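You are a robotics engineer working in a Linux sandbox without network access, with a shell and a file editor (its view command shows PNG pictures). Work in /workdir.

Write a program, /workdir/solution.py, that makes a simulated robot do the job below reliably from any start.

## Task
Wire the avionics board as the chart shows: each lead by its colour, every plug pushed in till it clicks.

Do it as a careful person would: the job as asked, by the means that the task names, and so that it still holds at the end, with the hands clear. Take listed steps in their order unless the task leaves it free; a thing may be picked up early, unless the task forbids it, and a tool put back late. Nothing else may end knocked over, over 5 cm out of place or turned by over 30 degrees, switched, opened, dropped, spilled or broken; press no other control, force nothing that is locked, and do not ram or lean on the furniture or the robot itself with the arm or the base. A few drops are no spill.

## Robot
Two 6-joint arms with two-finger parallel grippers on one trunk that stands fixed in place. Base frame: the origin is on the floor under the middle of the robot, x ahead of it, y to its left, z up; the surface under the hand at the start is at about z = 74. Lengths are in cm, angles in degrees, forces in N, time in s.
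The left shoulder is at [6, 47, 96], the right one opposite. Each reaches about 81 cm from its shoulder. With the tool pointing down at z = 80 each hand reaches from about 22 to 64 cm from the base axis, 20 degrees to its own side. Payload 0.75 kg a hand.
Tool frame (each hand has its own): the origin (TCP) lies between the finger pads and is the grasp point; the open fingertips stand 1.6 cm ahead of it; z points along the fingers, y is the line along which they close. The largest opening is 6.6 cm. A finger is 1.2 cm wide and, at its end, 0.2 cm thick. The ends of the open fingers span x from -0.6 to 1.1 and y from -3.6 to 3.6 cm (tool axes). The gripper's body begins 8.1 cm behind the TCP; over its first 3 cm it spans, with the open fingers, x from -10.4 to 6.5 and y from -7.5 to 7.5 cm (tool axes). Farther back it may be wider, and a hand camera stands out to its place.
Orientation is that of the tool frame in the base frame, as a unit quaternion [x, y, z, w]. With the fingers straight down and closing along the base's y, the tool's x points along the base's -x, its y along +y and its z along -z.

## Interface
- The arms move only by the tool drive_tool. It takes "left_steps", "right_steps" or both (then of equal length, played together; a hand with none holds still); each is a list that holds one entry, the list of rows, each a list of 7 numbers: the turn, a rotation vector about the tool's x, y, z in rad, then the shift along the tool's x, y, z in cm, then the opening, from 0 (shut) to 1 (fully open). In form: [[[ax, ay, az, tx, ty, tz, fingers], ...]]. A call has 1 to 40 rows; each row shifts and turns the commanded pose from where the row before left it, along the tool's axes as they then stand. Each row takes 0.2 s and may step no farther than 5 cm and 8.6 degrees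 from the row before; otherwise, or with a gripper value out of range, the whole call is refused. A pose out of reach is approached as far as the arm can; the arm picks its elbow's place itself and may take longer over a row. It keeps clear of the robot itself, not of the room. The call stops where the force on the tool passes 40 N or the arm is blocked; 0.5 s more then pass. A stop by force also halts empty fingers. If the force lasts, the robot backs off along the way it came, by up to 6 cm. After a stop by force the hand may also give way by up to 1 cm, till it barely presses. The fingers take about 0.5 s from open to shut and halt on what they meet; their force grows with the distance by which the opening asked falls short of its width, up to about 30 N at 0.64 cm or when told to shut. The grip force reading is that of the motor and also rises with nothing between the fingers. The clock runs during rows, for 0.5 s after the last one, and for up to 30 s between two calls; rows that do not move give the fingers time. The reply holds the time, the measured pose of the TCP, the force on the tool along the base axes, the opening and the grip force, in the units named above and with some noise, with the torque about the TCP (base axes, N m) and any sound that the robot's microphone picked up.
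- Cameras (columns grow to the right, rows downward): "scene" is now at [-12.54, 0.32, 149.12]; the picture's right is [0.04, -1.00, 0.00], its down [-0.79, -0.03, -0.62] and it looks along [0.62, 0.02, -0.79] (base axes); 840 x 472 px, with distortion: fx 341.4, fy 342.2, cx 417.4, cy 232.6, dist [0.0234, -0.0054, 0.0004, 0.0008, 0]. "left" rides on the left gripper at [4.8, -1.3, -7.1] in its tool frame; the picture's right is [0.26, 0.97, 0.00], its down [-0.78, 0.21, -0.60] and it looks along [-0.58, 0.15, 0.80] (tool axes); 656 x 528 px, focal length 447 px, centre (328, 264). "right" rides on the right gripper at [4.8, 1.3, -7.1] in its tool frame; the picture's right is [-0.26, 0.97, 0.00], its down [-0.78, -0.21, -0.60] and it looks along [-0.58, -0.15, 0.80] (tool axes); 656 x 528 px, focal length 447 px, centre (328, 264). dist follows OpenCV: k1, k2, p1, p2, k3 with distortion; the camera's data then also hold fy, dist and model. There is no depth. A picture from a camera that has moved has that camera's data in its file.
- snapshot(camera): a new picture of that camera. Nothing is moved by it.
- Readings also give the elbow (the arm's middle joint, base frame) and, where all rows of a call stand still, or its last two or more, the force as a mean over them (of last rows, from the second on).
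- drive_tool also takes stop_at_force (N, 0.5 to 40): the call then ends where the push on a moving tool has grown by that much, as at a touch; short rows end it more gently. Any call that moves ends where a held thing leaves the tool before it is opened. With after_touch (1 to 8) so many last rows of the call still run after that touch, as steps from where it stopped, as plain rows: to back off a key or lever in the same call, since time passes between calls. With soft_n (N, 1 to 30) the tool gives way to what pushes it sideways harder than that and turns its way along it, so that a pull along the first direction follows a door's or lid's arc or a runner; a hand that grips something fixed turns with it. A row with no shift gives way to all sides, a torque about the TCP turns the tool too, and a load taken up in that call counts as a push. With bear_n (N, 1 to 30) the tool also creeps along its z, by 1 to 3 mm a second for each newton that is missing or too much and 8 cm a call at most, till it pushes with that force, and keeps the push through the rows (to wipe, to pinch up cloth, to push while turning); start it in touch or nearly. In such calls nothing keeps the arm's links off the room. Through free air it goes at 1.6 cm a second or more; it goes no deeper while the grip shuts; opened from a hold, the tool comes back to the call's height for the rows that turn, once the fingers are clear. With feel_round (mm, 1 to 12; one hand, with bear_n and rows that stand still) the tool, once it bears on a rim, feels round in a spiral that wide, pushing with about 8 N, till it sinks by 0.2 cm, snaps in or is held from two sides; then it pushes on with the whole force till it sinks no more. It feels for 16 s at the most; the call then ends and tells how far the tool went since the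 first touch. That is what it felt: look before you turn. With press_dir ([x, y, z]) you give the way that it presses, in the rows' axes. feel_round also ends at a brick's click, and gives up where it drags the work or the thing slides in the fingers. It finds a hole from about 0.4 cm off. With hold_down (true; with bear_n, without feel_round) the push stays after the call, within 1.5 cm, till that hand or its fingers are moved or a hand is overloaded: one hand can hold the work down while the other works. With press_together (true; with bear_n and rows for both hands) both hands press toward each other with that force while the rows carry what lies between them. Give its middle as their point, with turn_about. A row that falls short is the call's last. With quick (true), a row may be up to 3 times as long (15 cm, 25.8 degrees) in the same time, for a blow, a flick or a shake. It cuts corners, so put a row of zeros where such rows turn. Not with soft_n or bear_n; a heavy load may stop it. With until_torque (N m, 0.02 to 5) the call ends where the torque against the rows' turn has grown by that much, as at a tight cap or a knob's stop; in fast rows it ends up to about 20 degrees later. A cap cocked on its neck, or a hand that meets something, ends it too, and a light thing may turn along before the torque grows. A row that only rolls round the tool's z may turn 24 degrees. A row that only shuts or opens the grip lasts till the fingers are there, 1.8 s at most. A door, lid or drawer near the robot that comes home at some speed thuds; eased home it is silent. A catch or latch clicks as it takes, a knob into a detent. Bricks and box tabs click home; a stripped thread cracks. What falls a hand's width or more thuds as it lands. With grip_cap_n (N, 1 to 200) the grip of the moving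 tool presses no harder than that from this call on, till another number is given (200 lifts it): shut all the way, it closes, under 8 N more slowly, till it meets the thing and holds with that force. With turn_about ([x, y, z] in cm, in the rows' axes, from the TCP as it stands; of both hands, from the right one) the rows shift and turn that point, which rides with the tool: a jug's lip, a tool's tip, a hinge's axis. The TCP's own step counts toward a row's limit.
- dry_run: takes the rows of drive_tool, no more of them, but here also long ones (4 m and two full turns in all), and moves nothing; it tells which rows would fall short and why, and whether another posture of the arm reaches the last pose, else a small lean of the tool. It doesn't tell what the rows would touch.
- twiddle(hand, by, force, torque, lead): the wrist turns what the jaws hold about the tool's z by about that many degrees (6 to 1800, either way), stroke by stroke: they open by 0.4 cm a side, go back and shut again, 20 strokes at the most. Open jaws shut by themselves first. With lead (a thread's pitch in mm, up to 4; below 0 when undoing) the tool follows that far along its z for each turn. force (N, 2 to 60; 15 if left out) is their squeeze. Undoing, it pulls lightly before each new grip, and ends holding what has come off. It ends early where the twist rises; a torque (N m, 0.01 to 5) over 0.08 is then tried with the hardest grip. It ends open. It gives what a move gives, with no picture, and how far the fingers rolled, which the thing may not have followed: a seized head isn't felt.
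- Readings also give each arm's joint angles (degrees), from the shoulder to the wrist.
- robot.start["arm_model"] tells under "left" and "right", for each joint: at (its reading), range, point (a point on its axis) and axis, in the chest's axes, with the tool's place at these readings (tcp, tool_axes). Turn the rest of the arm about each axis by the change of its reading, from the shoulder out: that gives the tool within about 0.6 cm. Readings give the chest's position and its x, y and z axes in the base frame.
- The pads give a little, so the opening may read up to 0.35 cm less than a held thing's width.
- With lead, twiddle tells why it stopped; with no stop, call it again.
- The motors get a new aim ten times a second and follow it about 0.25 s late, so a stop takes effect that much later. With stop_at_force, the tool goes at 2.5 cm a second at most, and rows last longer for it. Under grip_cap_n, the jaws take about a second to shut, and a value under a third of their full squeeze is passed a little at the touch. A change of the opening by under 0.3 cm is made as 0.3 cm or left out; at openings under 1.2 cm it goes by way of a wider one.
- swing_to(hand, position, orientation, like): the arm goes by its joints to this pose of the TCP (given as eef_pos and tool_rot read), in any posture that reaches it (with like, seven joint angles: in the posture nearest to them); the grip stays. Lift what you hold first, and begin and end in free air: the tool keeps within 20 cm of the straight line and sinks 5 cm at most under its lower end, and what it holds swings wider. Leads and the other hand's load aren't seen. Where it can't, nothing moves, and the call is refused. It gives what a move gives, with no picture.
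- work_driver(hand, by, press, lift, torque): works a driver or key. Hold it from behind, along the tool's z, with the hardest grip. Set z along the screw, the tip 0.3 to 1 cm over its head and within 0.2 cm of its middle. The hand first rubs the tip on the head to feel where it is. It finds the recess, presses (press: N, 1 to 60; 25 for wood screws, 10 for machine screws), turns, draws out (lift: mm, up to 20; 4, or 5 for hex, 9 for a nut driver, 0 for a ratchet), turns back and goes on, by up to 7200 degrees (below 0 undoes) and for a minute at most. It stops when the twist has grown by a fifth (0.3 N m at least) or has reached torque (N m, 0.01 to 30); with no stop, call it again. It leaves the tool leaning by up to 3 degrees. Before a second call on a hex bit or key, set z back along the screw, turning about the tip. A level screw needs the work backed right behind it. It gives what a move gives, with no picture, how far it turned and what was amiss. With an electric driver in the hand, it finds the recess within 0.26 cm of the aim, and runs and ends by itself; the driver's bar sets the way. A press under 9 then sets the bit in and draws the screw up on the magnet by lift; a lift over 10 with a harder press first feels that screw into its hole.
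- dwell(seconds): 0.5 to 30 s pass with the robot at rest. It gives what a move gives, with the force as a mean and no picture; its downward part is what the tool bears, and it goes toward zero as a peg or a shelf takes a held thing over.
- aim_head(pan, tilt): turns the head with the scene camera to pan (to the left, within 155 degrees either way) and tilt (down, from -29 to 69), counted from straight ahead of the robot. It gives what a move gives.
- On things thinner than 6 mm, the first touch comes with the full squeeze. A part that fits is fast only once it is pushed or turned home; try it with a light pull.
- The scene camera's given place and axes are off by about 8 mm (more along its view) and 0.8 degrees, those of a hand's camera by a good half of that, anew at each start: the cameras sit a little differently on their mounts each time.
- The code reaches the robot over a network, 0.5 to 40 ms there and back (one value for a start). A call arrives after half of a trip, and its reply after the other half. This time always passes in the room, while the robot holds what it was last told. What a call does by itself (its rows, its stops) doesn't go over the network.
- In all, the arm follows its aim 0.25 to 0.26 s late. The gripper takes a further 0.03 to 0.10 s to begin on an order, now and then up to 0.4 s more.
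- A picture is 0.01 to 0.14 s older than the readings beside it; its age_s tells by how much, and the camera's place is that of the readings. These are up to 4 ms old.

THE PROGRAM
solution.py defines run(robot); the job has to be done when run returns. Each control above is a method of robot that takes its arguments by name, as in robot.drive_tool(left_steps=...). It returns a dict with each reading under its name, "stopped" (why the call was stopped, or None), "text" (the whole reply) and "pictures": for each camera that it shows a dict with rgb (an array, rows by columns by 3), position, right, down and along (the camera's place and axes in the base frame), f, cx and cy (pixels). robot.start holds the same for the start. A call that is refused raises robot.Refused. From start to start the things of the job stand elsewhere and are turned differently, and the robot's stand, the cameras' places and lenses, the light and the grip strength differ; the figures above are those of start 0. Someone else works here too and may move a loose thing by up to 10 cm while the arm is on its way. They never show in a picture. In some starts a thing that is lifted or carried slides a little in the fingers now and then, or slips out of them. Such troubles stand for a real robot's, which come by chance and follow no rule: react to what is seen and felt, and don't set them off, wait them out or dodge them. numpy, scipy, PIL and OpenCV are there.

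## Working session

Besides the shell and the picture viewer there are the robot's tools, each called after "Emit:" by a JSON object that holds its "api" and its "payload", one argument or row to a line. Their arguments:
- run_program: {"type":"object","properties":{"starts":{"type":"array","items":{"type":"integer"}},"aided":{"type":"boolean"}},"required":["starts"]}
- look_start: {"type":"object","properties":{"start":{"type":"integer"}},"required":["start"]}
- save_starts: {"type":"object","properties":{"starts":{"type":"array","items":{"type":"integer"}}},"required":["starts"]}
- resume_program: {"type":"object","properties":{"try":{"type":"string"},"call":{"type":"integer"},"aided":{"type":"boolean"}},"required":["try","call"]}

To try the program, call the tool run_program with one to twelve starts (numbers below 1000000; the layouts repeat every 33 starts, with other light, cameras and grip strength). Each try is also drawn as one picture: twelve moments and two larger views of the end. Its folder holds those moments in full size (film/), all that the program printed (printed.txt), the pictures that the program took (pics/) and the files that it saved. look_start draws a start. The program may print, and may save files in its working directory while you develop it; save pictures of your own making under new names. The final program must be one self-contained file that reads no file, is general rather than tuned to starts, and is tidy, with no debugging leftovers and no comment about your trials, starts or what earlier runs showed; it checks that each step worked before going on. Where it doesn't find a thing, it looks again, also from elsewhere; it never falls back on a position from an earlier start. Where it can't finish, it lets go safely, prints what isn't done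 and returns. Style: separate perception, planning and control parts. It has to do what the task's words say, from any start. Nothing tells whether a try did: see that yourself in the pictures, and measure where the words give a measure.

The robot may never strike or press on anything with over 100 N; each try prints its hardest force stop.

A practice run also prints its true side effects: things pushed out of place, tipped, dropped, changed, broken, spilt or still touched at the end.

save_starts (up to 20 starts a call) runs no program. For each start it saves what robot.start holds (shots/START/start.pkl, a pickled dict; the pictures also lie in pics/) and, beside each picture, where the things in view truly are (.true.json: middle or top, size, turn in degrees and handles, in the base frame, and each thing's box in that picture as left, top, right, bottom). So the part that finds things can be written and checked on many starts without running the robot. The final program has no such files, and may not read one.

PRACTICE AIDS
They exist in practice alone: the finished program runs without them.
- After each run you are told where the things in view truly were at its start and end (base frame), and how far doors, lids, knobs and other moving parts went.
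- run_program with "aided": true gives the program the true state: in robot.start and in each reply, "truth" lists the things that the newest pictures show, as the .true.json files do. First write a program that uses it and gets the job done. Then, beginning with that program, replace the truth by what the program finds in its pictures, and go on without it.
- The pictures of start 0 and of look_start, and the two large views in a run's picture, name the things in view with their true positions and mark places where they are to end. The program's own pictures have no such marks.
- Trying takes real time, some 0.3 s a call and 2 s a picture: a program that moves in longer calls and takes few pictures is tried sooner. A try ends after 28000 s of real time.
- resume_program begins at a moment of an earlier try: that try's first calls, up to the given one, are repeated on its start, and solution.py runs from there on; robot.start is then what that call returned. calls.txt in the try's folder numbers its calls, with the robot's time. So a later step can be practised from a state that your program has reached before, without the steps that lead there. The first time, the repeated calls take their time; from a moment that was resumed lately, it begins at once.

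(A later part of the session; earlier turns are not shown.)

View /workdir/v/m.png

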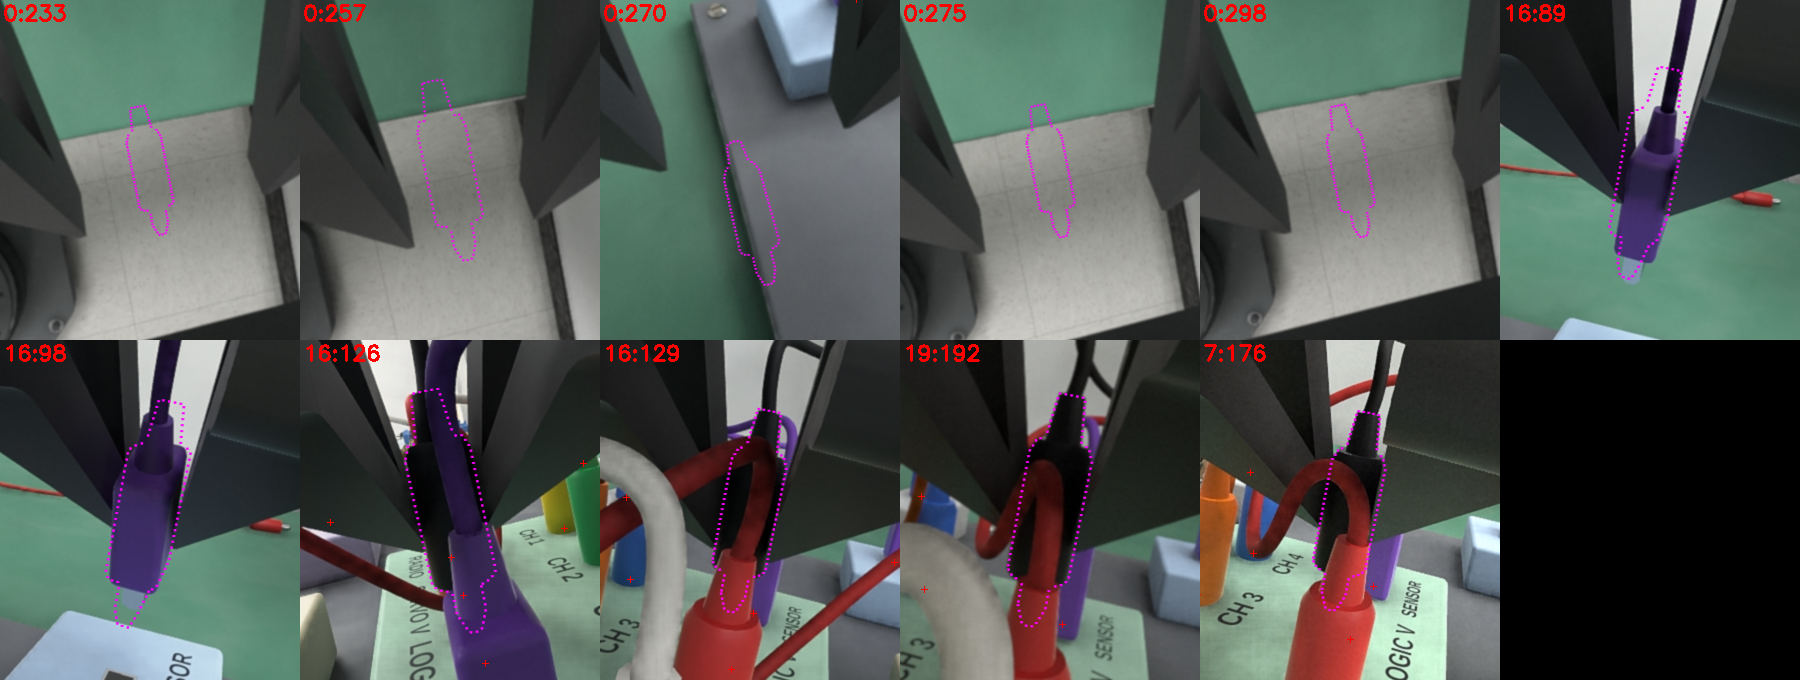

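```bash
cd /workdir; ls; wc -l src/*.py
```

```text
__pycache__
build.sh
cal17.pkl
dbg.py
dbg.txt
dev.py
ed.py
ex_am.py
ex_base.py
ex_base2.py
ex_base3.py
exp.py
fake
fake.py
full.py
k.pkl
keys.py
lab1.py
log.pkl
mont.py
pics
rep.sh
runs
sfm.pkl
sfm.py
shots
show.py
solution.py
src
src_v1
src_v2
start0
t1.py
t10.py
t11.py
t12.py
t13.py
t14.py
t15.py
t16.py
t17.py
t18.py
t19.py
t2.py
t20.py
t21.py
t22.py
t23.py
t3.py
t4.py
t5.py
t6.py
t7.py
t8.py
t9.py
v
   11 src/0_head.py
  162 src/a_geometry.py
  109 src/b_models.py
  147 src/c_picture.py
  184 src/d_plugs.py
  212 src/e_board.py
  177 src/f_planning.py
  173 src/g_control.py
  551 src/h_skills.py
  190 src/i_job.py
 1916 total
```

```bash
cd /workdir; cat src/0_head.py src/a_geometry.py src/b_models.py src/c_picture.py
```

```text
"""Wires the avionics board with two arms.

One hand lifts a lead by a plug, the other takes the end that then hangs free, and both plugs are pushed
home from above. The hand cameras calibrate the arms on the board's sockets and measure every plug.
"""
from dataclasses import dataclass
from itertools import permutations, product

import cv2
import numpy as np
from scipy.spatial.transform import Rotation

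# =============================================================================
# Geometry (cm, radians unless a name says degrees; poses are 4 x 4 matrices)
# =============================================================================

UP = np.array([0.0, 0.0, 1.0])


def unit(v):
    return v / np.maximum(np.linalg.norm(v, axis=-1, keepdims=True), 1e-9)


def rotation(rotvec):
    return cv2.Rodrigues(np.asarray(rotvec, float))[0]


def rotvec_of(R):
    return Rotation.from_matrix(R).as_rotvec()


def pose(R=None, p=(0, 0, 0)):
    T = np.eye(4)
    if R is not None:
        T[:3, :3] = R
    T[:3, 3] = p
    return T


def inverse(T):
    return pose(T[:3, :3].T, -T[:3, :3].T @ T[:3, 3])


def carry(T, points):
    """Points given in frame T, in T's parent frame."""
    return np.asarray(points, float) @ T[:3, :3].T + T[:3, 3]


def nudged(T, twist):
    """T shifted by twist[:3] and turned by twist[3:], along its own axes."""
    return T @ pose(rotation(twist[3:6]), twist[:3])


def twist_between(A, B):
    D = inverse(A) @ B
    return np.r_[D[:3, 3], rotvec_of(D[:3, :3])]


def shifted(T, offset):
    return pose(T[:3, :3], T[:3, 3] + offset)


def blend(A, B, share):
    return nudged(A, share * twist_between(A, B))


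def heading(azimuth_deg):
    a = np.radians(azimuth_deg)
    return np.array([np.cos(a), np.sin(a), 0.0])


def azimuth_of(v):
    return np.degrees(np.arctan2(v[1], v[0]))


def angle_between(a, b):
    return np.degrees(np.arccos(np.clip(unit(a) @ unit(b), -1, 1)))


def frame_along(z, y_hint):
    """Axes with the given z, and y as near to the hint as may be."""
    z = unit(np.asarray(z, float))
    x = unit(np.cross(y_hint, z))
    return np.column_stack([x, np.cross(z, x), z])


def tool_axes(azimuth_deg, tilt_deg):
    """Fingers down and closing across the azimuth, their tips swung towards it by the tilt."""
    t = np.radians(tilt_deg)
    return frame_along(heading(azimuth_deg) * np.sin(t) - UP * np.cos(t), heading(azimuth_deg + 90))


def spread(shift, turn_deg):
    """Covariance of a twist from standard deviations (one or three of each)."""
    return np.diag(np.r_[np.broadcast_to(shift, 3), np.radians(np.broadcast_to(turn_deg, 3))] ** 2)


class Chain:
    """The six moving joints of an arm."""

    def __init__(self, model, chest):
        self.moving = [i for i, (low, high) in enumerate(model["range"]) if high > low]
        self.zero = np.radians(model["at"])[self.moving]
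        self.limits = np.radians(model["range"])[self.moving]
        self.points = carry(chest, np.array(model["point"])[self.moving])
        self.axes = unit(np.array(model["axis"])[self.moving] @ chest[:3, :3].T)
        axes = Rotation.from_matrix(np.transpose(model["tool_axes"])).as_matrix()
        self.tool = chest @ pose(axes, model["tcp"])
        self.shoulder = self.points[1]

    def links(self, q):
        """Tool pose, and each joint's point and axis."""
        R, t = np.eye(3), np.zeros(3)
        points, axes = np.empty((6, 3)), np.empty((6, 3))
        for i, turn in enumerate(q - self.zero):
            points[i], axes[i] = R @ self.points[i] + t, R @ self.axes[i]
            R = R @ rotation(self.axes[i] * turn)
            t = points[i] - R @ self.points[i]
        return pose(R, t) @ self.tool, points, axes

    def forward(self, q):
        return self.links(q)[0]

    def jacobian(self, q):
        """Tool pose, and the tool's twist in base axes for each joint."""
        T, points, axes = self.links(q)
        return T, np.vstack([np.cross(axes, T[:3, 3] - points).T, axes.T])

    def posture(self, goal):
        """Joint angles for a tool pose with the elbow up and the wrist bent forward, or None beyond reach."""
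        upper, fore = self.points[2] - self.shoulder, self.points[4] - self.points[2]
        wrist = carry(goal @ inverse(self.tool), self.points[4]) - self.shoulder
        a, b, c = (np.linalg.norm(v) for v in (upper, fore, wrist))
        if not 15 < c < a + b:
            return None
        ahead = unit((upper + fore) * [1, 1, 0])
        rise = np.arcsin(wrist[2] / c)
        upper_turn = rise + np.arccos((a * a + c * c - b * b) / (2 * a * c)) - np.arctan2(upper[2], upper @ ahead)
        fore_turn = rise - np.arccos((b * b + c * c - a * a) / (2 * b * c)) - np.arctan2(fore[2], fore @ ahead)
        senses = np.sign([self.axes[0, 2], *np.cross(self.axes[1:3], ahead)[:, 2]])
        turns = senses * [np.radians(azimuth_of(wrist) - azimuth_of(ahead)), upper_turn, fore_turn - upper_turn]
        arm = np.linalg.multi_dot([rotation(axis * turn) for axis, turn in zip(self.axes, turns)])
        basis = np.column_stack([self.axes[3], self.axes[4], np.cross(self.axes[3], self.axes[4])])
        M = basis.T @ arm.T @ goal[:3, :3] @ self.tool[:3, :3].T @ rotation(self.axes[4] * self.zero[4]) @ basis
        bend = np.arccos(np.clip(M[0, 0], -1, 1)) - self.zero[4]
        q = self.zero + np.r_[turns, np.arctan2(M[1, 0], -M[2, 0]), bend, np.arctan2(M[0, 1], M[0, 2])]
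        return (q + np.pi) % (2 * np.pi) - np.pi

    def between(self, start, end, shares, lift=0.0):
        """Joint angles on the way: the wrist's joints turn evenly and the tool goes straight, or in an arch."""
        a, b = self.forward(start)[:3, 3], self.forward(end)[:3, 3]
        path, bend = [], np.zeros(6)
        for share in shares:
            q = start + share * (end - start)
            for _ in range(3):
                T, J = self.jacobian(q + bend)
                J, miss = J[:3, :3], a + share * (b - a) + lift * np.sin(np.pi * share) ** 0.7 * UP - T[:3, 3]
                bend[:3] += np.clip(np.linalg.solve(J.T @ J + 2 * np.eye(3), J.T @ miss), -0.2, 0.2)
            path.append(q + bend)
        return path

    def solve(self, goal, q):
        """Joint angles for a tool pose, near q."""
        q, weight = np.array(q), np.array([1, 1, 1, 20, 20, 20.0])
        for _ in range(20):
            T, J = self.jacobian(q)
            miss = weight * np.r_[goal[:3, 3] - T[:3, 3], rotvec_of(goal[:3, :3] @ T[:3, :3].T)]
            if np.abs(miss).max() < 2e-3:
                break
            J = J * weight[:, None]
            step = np.linalg.solve(J.T @ J + 0.05 * np.eye(6), J.T @ miss)
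            q += step * min(1.0, 0.4 / np.abs(step).max())
        return q

# =============================================================================
# What the things of the job and the gripper are like
# =============================================================================

SIDES = ("left", "right")
OTHER = {"left": "right", "right": "left"}
OUTWARD = {"left": 1, "right": -1}

# The board's frame lies in the plane of the sockets, amid the flight controller's; x points away from the robot.
SOCKETS = {
    "CH1": (2, 4.8), "CH2": (2, 1.6), "CH3": (2, -1.6), "CH4": (2, -4.8),
    "RADIO": (-2, 4.8), "SERVO V": (-2, 1.6), "LOGIC V": (-2, -1.6), "SENSOR": (-2, -4.8),
    "AILERON": (7, 15), "ELEVATOR": (7, 5), "RUDDER": (7, -5), "FLAP": (7, -15),
    "5 V": (-8.4, 2.6), "6 V": (-8.4, -2.6), "RECEIVER": (-7.6, 15), "TILT SENSOR": (-7.6, -15),
}
SOCKET_HEIGHT, PLATE_DEPTH, PLATE_HALF = 3.2, 2.1, (11.6, 20.4)
# Each module's top: middle, half size and colour.
MODULES = [
    ((-0.3, 0), (4.1, 7.2), (150, 186, 157)), ((-8.4, 0), (2.2, 5), (197, 191, 170)),
    ((-7.65, 15), (2.25, 3), (175, 164, 194)), ((-7.65, -15), (2.25, 3), (167, 190, 211)),
    *(((6.7, y), (1.8, 2.4), (197, 198, 195)) for y in (15, 5, -5, -15)),
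]
USUAL_TABLE_Z = 74.0
CORD_LENGTH, CORD_WIDTH, BODY_LENGTH, RELIEF_LENGTH = 23.0, 0.35, 2.6, 0.9


def floor_depth(board, place):
    """How far under the sockets' plane a thing comes to lie at a place."""
    at = carry(inverse(board), place)[:2]
    if any((abs(at - middle) < size).all() for middle, size, _ in MODULES):
        return 0
    return PLATE_DEPTH if (abs(at) < PLATE_HALF).all() else SOCKET_HEIGHT


def ring(radius, z):
    turn = np.linspace(0, 2 * np.pi, 20, endpoint=False)
    return np.column_stack([radius * np.cos(turn), radius * np.sin(turn), np.full(20, z)])


def slab(half_x, half_y, z):
    return np.array([(x, y, z) for x in (-half_x, half_x) for y in (-half_y, half_y)], float)


class Plug:
    """A kind of plug. Its frame is on the shoulder that meets the socket; z runs to the tip, y along its width."""

    def __init__(self, thickness, width, pin_thickness, pin_width, pin_length):
        self.thickness, self.width, self.pin_length = thickness, width, pin_length
        self.round = thickness == width
        r, back = width / 2, -BODY_LENGTH
        if self.round:
            body = [ring(r - 0.04, 0), ring(r, -0.05), ring(r, back + 0.25), ring(r - 0.1, back)]
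            pin = [ring(pin_width / 2, 0), ring(pin_width / 2, pin_length - 0.35), ring(pin_width / 4, pin_length)]
        else:
            body = [slab(thickness / 2 - x, r - y, z) for inset, x, y in ((0, .1, .1), (.1, 0, .1), (.1, .1, 0))
                    for z in (-inset, back + inset)]
            pin = [slab(pin_thickness / 2, pin_width / 2, z) for z in (0, pin_length - 0.3)]
            pin.append(slab(pin_thickness / 4, pin_width / 2, pin_length))
        relief = [ring(0.35, back), ring(0.25, back - RELIEF_LENGTH)]
        self.parts = [np.vstack(part) for part in (body, relief, pin)]
        self.tip = np.array([0, 0, pin_length])


JACK, BARREL, USB = Plug(1.2, 1.2, 0.35, 0.35, 1.4), Plug(1.2, 1.2, 0.55, 0.55, 1.0), Plug(1.0, 1.7, 0.45, 1.22, 0.9)
MIDDLE = np.array([0, 0, -BODY_LENGTH / 2])
CORD_END = np.array([0, 0, -BODY_LENGTH - RELIEF_LENGTH])


@dataclass(frozen=True)
class Lead:
    colour: str
    plug: Plug
    sockets: tuple


# The chart, in an order that leaves the way to each socket free: the far row first.
CHART = (
    Lead("orange", JACK, ("CH3", "ELEVATOR")), Lead("green", JACK, ("CH2", "RUDDER")),
    Lead("yellow", JACK, ("CH1", "AILERON")), Lead("blue", JACK, ("CH4", "FLAP")),
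    Lead("white", USB, ("RADIO", "RECEIVER")), Lead("purple", USB, ("SENSOR", "TILT SENSOR")),
    Lead("red", BARREL, ("SERVO V", "6 V")), Lead("black", BARREL, ("LOGIC V", "5 V")),
)
# Hue and its tolerance in degrees, and the least saturation.
HUES = {"red": (1, 11, 0.42), "orange": (24, 9, 0.55), "yellow": (50, 11, 0.5), "green": (140, 20, 0.47),
        "blue": (219, 18, 0.45), "purple": (270, 20, 0.36)}

FULL_GAP = 6.6
# Sections of a finger along the tool's z: its span in x, and in y from the gripping plane outward.
FINGER = ((1.71, (-0.23, 0.78), (0.01, 0.2)), (-2.0, (-1.56, 1.48), (0.38, 1.96)), (-5.2, (-3.0, 2.6), (0.7, 3.3)))


def finger_parts(gap, first=0):
    """The two fingers between a section and the next, as convex parts in the tool's frame."""
    return [np.array([(x, sign * (gap / 2 + y), z) for z, xs, ys in FINGER[first:first + 2] for x in xs for y in ys])
            for sign in (1, -1)]


def gripper_balls(side, gap):
    """The gripper as rows of centre (tool frame) and radius."""
    edges = ((1.55, -0.1, 0.63, 0.1, 0.17), (0.9, -0.25, 0.65, 0.3, 0.3), (0.1, -0.4, 0.65, 0.55, 0.45),
             (-0.9, -0.55, 0.65, 0.85, 0.65), (-2.1, -0.8, 0.7, 1.15, 0.85), (-3.6, -1.4, 1.3, 1.1, 1.0),
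             (-5.2, -2.0, 2.0, 1.1, 1.1), (-6.7, -1.8, 1.4, 1.1, 1.1))
    fingers = [(x, sign * (gap / 2 + y), z, r) for z, *xs, y, r in edges for x in xs for sign in (1, -1)]
    rail = [(x, y, -8.6, 1.6) for x in (-1.5, 0.3) for y in np.linspace(-6.1, 6.1, 7)]
    camera = [(5.4, -1.3 * OUTWARD[side], -8.0, 1.4), (3.2, -1.3 * OUTWARD[side], -8.8, 1.0)]
    housing = [(x, y, z, 1.7) for x, z in ((-10.1, -11.7), (-7.7, -12.6)) for y in (-0.9, 0.9)]
    wrist = [(-4.8, 0, -12.5, 2.0), (0, 0, -12, 3.2), (0, 0, -15.5, 3.2), (0, 0, -19.5, 3.4)]
    return np.array(fingers + rail + camera + housing + wrist)

# =============================================================================
# Perception: pictures and outlines
# =============================================================================

def ramp(x, low, high):
    """0 at low, 1 at high, linear between."""
    return np.clip((x - low) / (high - low), 0, 1)


class Picture:
    """A colour-balanced picture with its lens and its camera's best known pose."""

    def __init__(self, data, gains=(1, 1, 1)):
        rgb = data["rgb"].astype(np.float32) * np.float32(gains)
        self.focal = float(data["f"])
        self.centre = np.array([data["cx"], data["cy"]]) - 0.5
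        if "dist" in data:
            lens = np.array([[self.focal, 0, data["cx"]], [0, data.get("fy", self.focal), data["cy"]], [0, 0, 1]])
            ideal = np.array([[self.focal, 0, data["cx"]], [0, self.focal, data["cy"]], [0, 0, 1]])
            rgb = cv2.undistort(rgb, lens, np.array(data["dist"], float), None, ideal)
        self.rgb = cv2.GaussianBlur(rgb, (0, 0), 0.7)
        self.size = np.array(rgb.shape[1::-1])
        axes = np.column_stack([data["right"], data["down"], data["along"]])
        self.pose = pose(Rotation.from_matrix(axes).as_matrix(), data["position"])
        self.hidden = np.zeros(rgb.shape[:2], np.uint8)

    def pixels(self, seen):
        """Pixels of points in the camera's frame."""
        return self.focal * seen[..., :2] / np.maximum(seen[..., 2:], 0.5) + self.centre

    def project(self, points):
        return self.pixels(carry(inverse(self.pose), points))

    def rays(self, pixels):
        flat = (np.asarray(pixels, float) - self.centre) / self.focal
        return unit(np.concatenate([flat, np.ones_like(flat[..., :1])], -1)) @ self.pose[:3, :3].T

    def on_level(self, pixels, z):
        """Where the pixels' rays meet a level plane."""
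        rays, eye = self.rays(pixels), self.pose[:3, 3]
        return eye + rays * (z - eye[2]) / np.minimum(rays[..., 2:], -1e-3)

    def shows(self, pixels, margin=3):
        inside = ((pixels > margin) & (pixels < self.size - 1 - margin)).all(-1)
        return inside & (lookup(self.hidden, pixels) == 0)

    def slopes(self, T, points):
        """Pixels of an object's points, and their change with a twist of its pose T in the camera's frame."""
        seen = carry(T, points)
        depth = np.maximum(seen[:, 2], 0.5)
        lens = np.zeros((len(seen), 2, 3))
        lens[:, 0, 0] = lens[:, 1, 1] = 1
        lens[:, :, 2] = -seen[:, :2] / depth[:, None]
        shift = self.focal / depth[:, None, None] * lens @ T[:3, :3]
        return self.pixels(seen), np.concatenate([shift, np.cross(points[:, None], shift)], 2)


def lookup(image, pixels):
    """Nearest pixels' values."""
    at = np.rint(pixels).astype(np.int32)
    return image[np.clip(at[..., 1], 0, image.shape[0] - 1), np.clip(at[..., 0], 0, image.shape[1] - 1)]


def sample(image, grid):
    """Interpolated values on a two-dimensional grid of pixels."""
    return cv2.remap(image, grid.astype(np.float32), None, cv2.INTER_LINEAR, borderMode=cv2.BORDER_REPLICATE)


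def outline(picture, parts, T, count=110):
    """Points on the common outline of convex parts: place on the object, outward normal in the picture, part."""
    rings = []
    for corners in parts:
        pixels = picture.pixels(carry(T, corners))
        order = cv2.convexHull(pixels.astype(np.float32), returnPoints=False).ravel()
        sides = np.roll(pixels[order], -1, 0) - pixels[order]
        normals = unit(sides[:, ::-1] * [1, -1])
        rings.append((corners[order], pixels[order], normals, np.linalg.norm(sides, axis=1)))
    step = max(2.0, sum(ring[3].sum() for ring in rings) / count)
    found = []
    for i, (corners, pixels, normals, lengths) in enumerate(rings):
        ends = np.cumsum(lengths)
        along = np.arange(step / 2, ends[-1], step)
        side = np.searchsorted(ends, along)
        share = 1 - (ends[side] - along) / lengths[side]
        points = corners[side] + share[:, None] * (np.roll(corners, -1, 0) - corners)[side]
        at = picture.pixels(carry(T, points))
        free = np.ones(len(at), bool)
        for j, (_, other, other_normals, _) in enumerate(rings):
            if j != i:
                free &= np.einsum("pkd,kd->pk", at[:, None] - other, other_normals).max(1) > 1.5
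        found.append((points[free], normals[side][free], np.full(free.sum(), i)))
    return [np.concatenate(column) for column in zip(*found)]


def find_edges(picture, pixels, normals, reach, belongs):
    """Offset of the likeliest colour step along each normal, and how clear it is (0 to 1).

    belongs(inner, outer) rates the colours on the two sides of each step.
    """
    offsets = np.arange(-reach - 3, reach + 3.01, 0.5)
    grid = pixels[:, None] + offsets[None, :, None] * normals[:, None]
    aside = 1.2 * (normals[:, ::-1] * [1, -1])[:, None]
    colours = sum(sample(picture.rgb, grid + k * aside) for k in (-1, 0, 1)) / 3
    inner, outer, offsets = colours[:, 2:-10], colours[:, 10:-2], offsets[6:-6]
    across = outer - inner
    contrast = np.linalg.norm(across, axis=2)
    slope = np.einsum("psc,psc->ps", colours[:, 7:-5] - colours[:, 5:-7], across) / (contrast + 1e-3)
    rating = belongs(inner, outer)
    peak = np.zeros_like(slope, bool)
    peak[:, 1:-1] = (slope[:, 1:-1] >= slope[:, :-2]) & (slope[:, 1:-1] > slope[:, 2:])
    score = peak * np.sqrt(np.maximum(slope, 0)) * rating * np.exp(-0.7 * (offsets / reach) ** 2)
    rows, best = np.arange(len(pixels)), np.clip(score.argmax(1), 1, len(offsets) - 2)
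    before, at, after = (slope[rows, best + k] for k in (-1, 0, 1))
    fine = np.clip(0.25 * (after - before) / np.maximum(2 * at - before - after, 1e-3), -0.3, 0.3)
    clear = (score[rows, best] > 0) * ramp(contrast[rows, best], 7, 25) * ramp(rating[rows, best], 0.1, 0.5)
    return offsets[best] + fine, clear


def fit_outline(picture, parts, prior, covariance, belongs, reaches, start=None, usable=None):
    """Pose in the camera's frame that lays an object's outline on the picture's edges.

    Gives the pose, its covariance, and the share of each part's visible outline that lies on an edge.
    """
    T, bias = prior if start is None else start, 0.0
    pull = np.zeros((7, 7))
    pull[:6, :6], pull[6, 6] = np.linalg.inv(covariance), 1 / 0.4 ** 2
    for reach in reaches:
        points, normals, part = outline(picture, parts, T)
        pixels = picture.pixels(carry(T, points))
        keep = picture.shows(pixels) & (True if usable is None else usable(points))
        if keep.sum() < 8:
            return T, covariance, np.zeros(len(parts))
        points, normals, part, pixels = points[keep], normals[keep], part[keep], pixels[keep]
        offsets, clear = find_edges(picture, pixels, normals, reach, lambda a, b: belongs(a, b, part[:, None]))
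        edges = np.sum(pixels * normals, 1) + offsets
        for tolerance in np.maximum(reach * np.array([0.7, 0.4, 0.25, 0.2]), 0.7):
            pixels, slopes = picture.slopes(T, points)
            misses = edges - np.sum(pixels * normals, 1) - bias
            J = np.c_[np.einsum("pd,pdk->pk", normals, slopes), np.ones(len(misses))]
            weights = clear / (1 + (misses / tolerance) ** 2) ** 2 / (1.5 * tolerance) ** 2
            information = J.T * weights @ J + pull
            step = np.linalg.solve(information, J.T @ (weights * misses) + pull @ np.r_[twist_between(T, prior), -bias])
            T, bias = nudged(T, step), bias + step[6]
    agrees = clear * (np.abs(misses) < 1.5)
    support = np.array([agrees[part == i].sum() / max(3, np.sum(part == i)) for i in range(len(parts))])
    return T, np.linalg.inv(information)[:6, :6], support
```

```bash
cd /workdir; cat src/d_plugs.py
```

```text
# =============================================================================
# Perception: plugs
# =============================================================================

def likeness(rgb, colour):
    """How like a lead's colour each pixel is, 0 to 1."""
    red, green, blue = rgb[..., 0], rgb[..., 1], rgb[..., 2]
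    value = np.maximum(np.maximum(red, green), blue)
    chroma = value - np.minimum(np.minimum(red, green), blue)
    saturation = chroma / (value + 6)
    if colour == "white":
        return ramp(saturation, 0.26, 0.16) * np.interp(value, (38, 62, 130), (0, 0.65, 1))
    if colour == "black":
        return ramp(value, 85, 55) * ramp(chroma, 20, 11)
    hue, tolerance, least = HUES[colour]
    turn = np.degrees(np.arctan2((green - blue) * 0.866, red - (green + blue) / 2)) - hue
    return ramp(np.abs((turn + 180) % 360 - 180), 1.4 * tolerance, 0.7 * tolerance) * ramp(saturation, least - 0.08, least + 0.04)


def edge_rating(inner, outer, contrast=1.0):
    """How well an edge suits a lead, from the likeness on its two sides."""
    return np.maximum(ramp(inner - outer, 0.1, 0.6), 0.55 * inner * contrast)


@dataclass
class Sighting:
    """A plug's pose, with the covariance of a twist of it and a mark from 0 to 1 for how well it was seen."""
    pose: np.ndarray
    covariance: np.ndarray
    mark: float = 0.0

    @property
    def middle(self):
        return carry(self.pose, MIDDLE)


class EdgeMaps:
    """For each of 16 directions, where a shrunk picture has the edge of something in a lead's colour."""
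    PAD = 64

    def __init__(self, picture, colour, scale):
        self.scale = scale
        rgb = cv2.resize(picture.rgb, None, fx=scale, fy=scale, interpolation=cv2.INTER_AREA)
        hidden = cv2.resize(picture.hidden, rgb.shape[1::-1], interpolation=cv2.INTER_NEAREST) > 0
        like = likeness(rgb, colour).astype(np.float32)
        self.size = np.array(like.shape[::-1])
        self.inside, self.edges = self.padded(like, hidden, 0.6), []
        for turn in np.arange(16) * np.pi / 8:
            moves = [np.float32([[1, 0, d * np.cos(turn)], [0, 1, d * np.sin(turn)]]) for d in (1.5, -1.5)]
            (like_in, like_out), (rgb_in, rgb_out) = (
                [cv2.warpAffine(image, move, like.shape[::-1], borderMode=cv2.BORDER_REPLICATE) for move in moves]
                for image in (like, rgb))
            contrast = ramp(np.abs(rgb_in - rgb_out).sum(2), 12, 45)
            self.edges.append(self.padded(cv2.dilate(edge_rating(like_in, like_out, contrast) * contrast, None), hidden, 0.35))

    def padded(self, image, hidden, neutral):
        return np.pad(np.where(hidden, neutral, image).astype(np.float32), self.PAD, constant_values=neutral)

    def scores(self, picture, plug, T, low, high):
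        """How well a plug that looks as at T fits with its middle at each pixel from low to high."""
        middle = picture.pixels(carry(T, MIDDLE))
        points, normals, part = outline(picture, plug.parts, T, 60)
        points, normals = points[part < 2], normals[part < 2]
        directions = np.rint(np.arctan2(normals[:, 1], normals[:, 0]) * 8 / np.pi).astype(int) % 16
        core = [MIDDLE + 0.6 * (point - MIDDLE) for point in points[::3]]

        def mean(images, places):
            total = np.zeros((high - low)[::-1], np.float32)
            for image, pixel in zip(images, picture.pixels(carry(T, places))):
                x, y = low + self.PAD + np.clip(np.rint((pixel - middle) * self.scale).astype(int), -self.PAD, self.PAD)
                total += image[y:y + total.shape[0], x:x + total.shape[1]]
            return total / len(places)

        return mean([self.edges[k] for k in directions], points) * mean([self.inside] * len(core), core)


def search_plug(picture, lead, guesses, radius, count=4):
    """Rough poses (camera frame) where the picture shows a plug like one of the guesses, within radius of the first."""
    middle = carry(guesses[0], MIDDLE)
    if middle[2] < 4:
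        return []
    density = picture.focal / middle[2]
    maps = EdgeMaps(picture, lead.colour, min(1.0, 13 / density))
    centre, reach = picture.pixels(middle) * maps.scale, radius * density * maps.scale
    low, high = (np.clip(centre + d, 0, maps.size).astype(int) for d in (-reach, reach + 1))
    if (high <= low).any():
        return []
    scores = np.array([maps.scores(picture, lead.plug, T, low, high) for T in guesses])
    best, which, found = scores.max(0), scores.argmax(0), []
    while len(found) < count and best.max() > 0.2:
        y, x = np.unravel_index(best.argmax(), best.shape)
        T = guesses[which[y, x]]
        was = carry(T, MIDDLE)
        now = np.r_[((low + [x, y] + 0.5) / maps.scale - 0.5 - picture.centre) / picture.focal, 1] * was[2]
        found.append(shifted(T, now - was))
        cv2.circle(best, (int(x), int(y)), int(density * maps.scale), 0, -1)
    return found


def fit_plug(picture, lead, prior, covariance, start):
    """Sighting in the camera's frame that comes of fitting the plug's outline from a rough pose."""
    def belongs(inner, outer, part):
        metal = 0.5 * ramp(np.ptp(inner, axis=-1) / (inner.max(-1) + 6), 0.4, 0.25)
        return np.where(part == 2, metal, edge_rating(likeness(inner, lead.colour), likeness(outer, lead.colour)))

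    density = picture.focal / carry(start, MIDDLE)[2]
    reaches = [max(3, round(density * size)) for size in (0.25, 0.15, 0.08)]
    T, covariance, support = fit_outline(picture, lead.plug.parts, prior, covariance, belongs, reaches, start)
    core = picture.pixels(carry(T, MIDDLE + 0.6 * (lead.plug.parts[0] - MIDDLE)))
    core = core[picture.shows(core)]
    filled = likeness(lookup(picture.rgb, core), lead.colour).mean() if len(core) > 3 else 0.0
    return Sighting(T, covariance, float(support @ [0.6, 0.3, 0.1] * ramp(filled, 0.2, 0.7)))


def turned_about_middle(T, rotvec):
    return T @ pose(None, MIDDLE) @ pose(rotation(rotvec)) @ pose(None, -MIDDLE)


def find_plug(picture, lead, expected):
    """The best sighting of a plug near where it is expected, or None."""
    prior, covariance = inverse(picture.pose) @ expected.pose, expected.covariance
    middle = carry(prior, MIDDLE)
    sight = prior[:3, :3].T @ unit(middle)
    depth_doubt = np.sqrt(sight @ covariance[:3, :3] @ sight) / np.linalg.norm(middle)
    turn_doubt = np.sqrt(sight[:2] @ covariance[3:5, 3:5] @ sight[:2])

    def steps(doubt, step):
        count = min(3, int(2.2 * doubt / step + 0.5))
        return step * np.array(sorted(range(-count, count + 1), key=abs))

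    rolls = [0] if lead.plug.round else steps(np.sqrt(covariance[5, 5]), 0.5)
    guesses = [shifted(nudged(turned_about_middle(prior, sight * turn), [0, 0, 0, 0, 0, roll]), middle * np.expm1(far))
               for far in steps(depth_doubt, 0.11) for turn in steps(turn_doubt, 0.16) for roll in rolls]
    radius = 0.5 + 3 * np.sqrt(np.diag(covariance)[:3].max())
    found = [fit_plug(picture, lead, prior, covariance, T) for T in search_plug(picture, lead, guesses, radius)]

    def merit(sighting):
        miss = twist_between(prior, sighting.pose)
        return sighting.mark - 0.008 * miss @ np.linalg.solve(covariance, miss)

    best = max(found, key=merit, default=None)
    if best is None or merit(best) < 0.4:
        return None
    return Sighting(picture.pose @ best.pose, best.covariance, best.mark)


def resting_place(picture, pixel, plug, board):
    """Where the middle of a lying plug is that shows at a pixel: on a module, on the plate or on the table."""
    for depth in (0, PLATE_DEPTH, SOCKET_HEIGHT):
        place = picture.on_level(pixel, board[2, 3] - depth + plug.thickness / 2)
        if floor_depth(board, place) <= depth:
            return place


def lying_plugs(picture, lead, board):
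    """All sightings of a lead's plugs that lie about, best first."""
    centre, to_camera = picture.on_level(picture.centre, board[2, 3] - PLATE_DEPTH), inverse(picture.pose)

    def lying(middle, direction):
        return to_camera @ pose(frame_along(direction, np.cross(UP, direction)), middle) @ pose(None, -MIDDLE)

    fits, found = [], []
    for T in search_plug(picture, lead, [lying(centre, heading(a)) for a in range(0, 360, 10)], 60, 8):
        direction = (picture.pose @ T)[:3, 2]
        T = lying(resting_place(picture, picture.pixels(carry(T, MIDDLE)), lead.plug, board), direction)
        seen = fit_plug(picture, lead, T, spread((0.4, 1, 1), (10, 4, 4)), T)
        fits.append(Sighting(picture.pose @ seen.pose, seen.covariance, seen.mark))
    for seen in sorted(fits, key=lambda sighting: -sighting.mark):
        if seen.mark > 0.55 and all(np.linalg.norm(seen.middle - other.middle) > 3 for other in found):
            found.append(seen)
    return found


def clutter(picture, lead, sighting):
    """How much of other leads lies where the fingers would come down beside a plug, 0 to 1."""
    along = unit(sighting.pose[:3, 2] * [1, 1, 0])
    offsets = np.linspace(0.1, 1.1, 9) + lead.plug.width / 2
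    points = [sighting.middle - 0.4 * UP + a * along + b * np.cross(along, UP)
              for a in np.linspace(-1.2, 1.2, 7) for b in np.r_[offsets, -offsets]]
    pixels = picture.project(points)
    colours = lookup(picture.rgb, pixels)
    others = np.max([likeness(colours, other.colour) for other in CHART if other is not lead], 0)
    return min(1.0, 8 * np.mean((others > 0.5) & picture.shows(pixels)))
```

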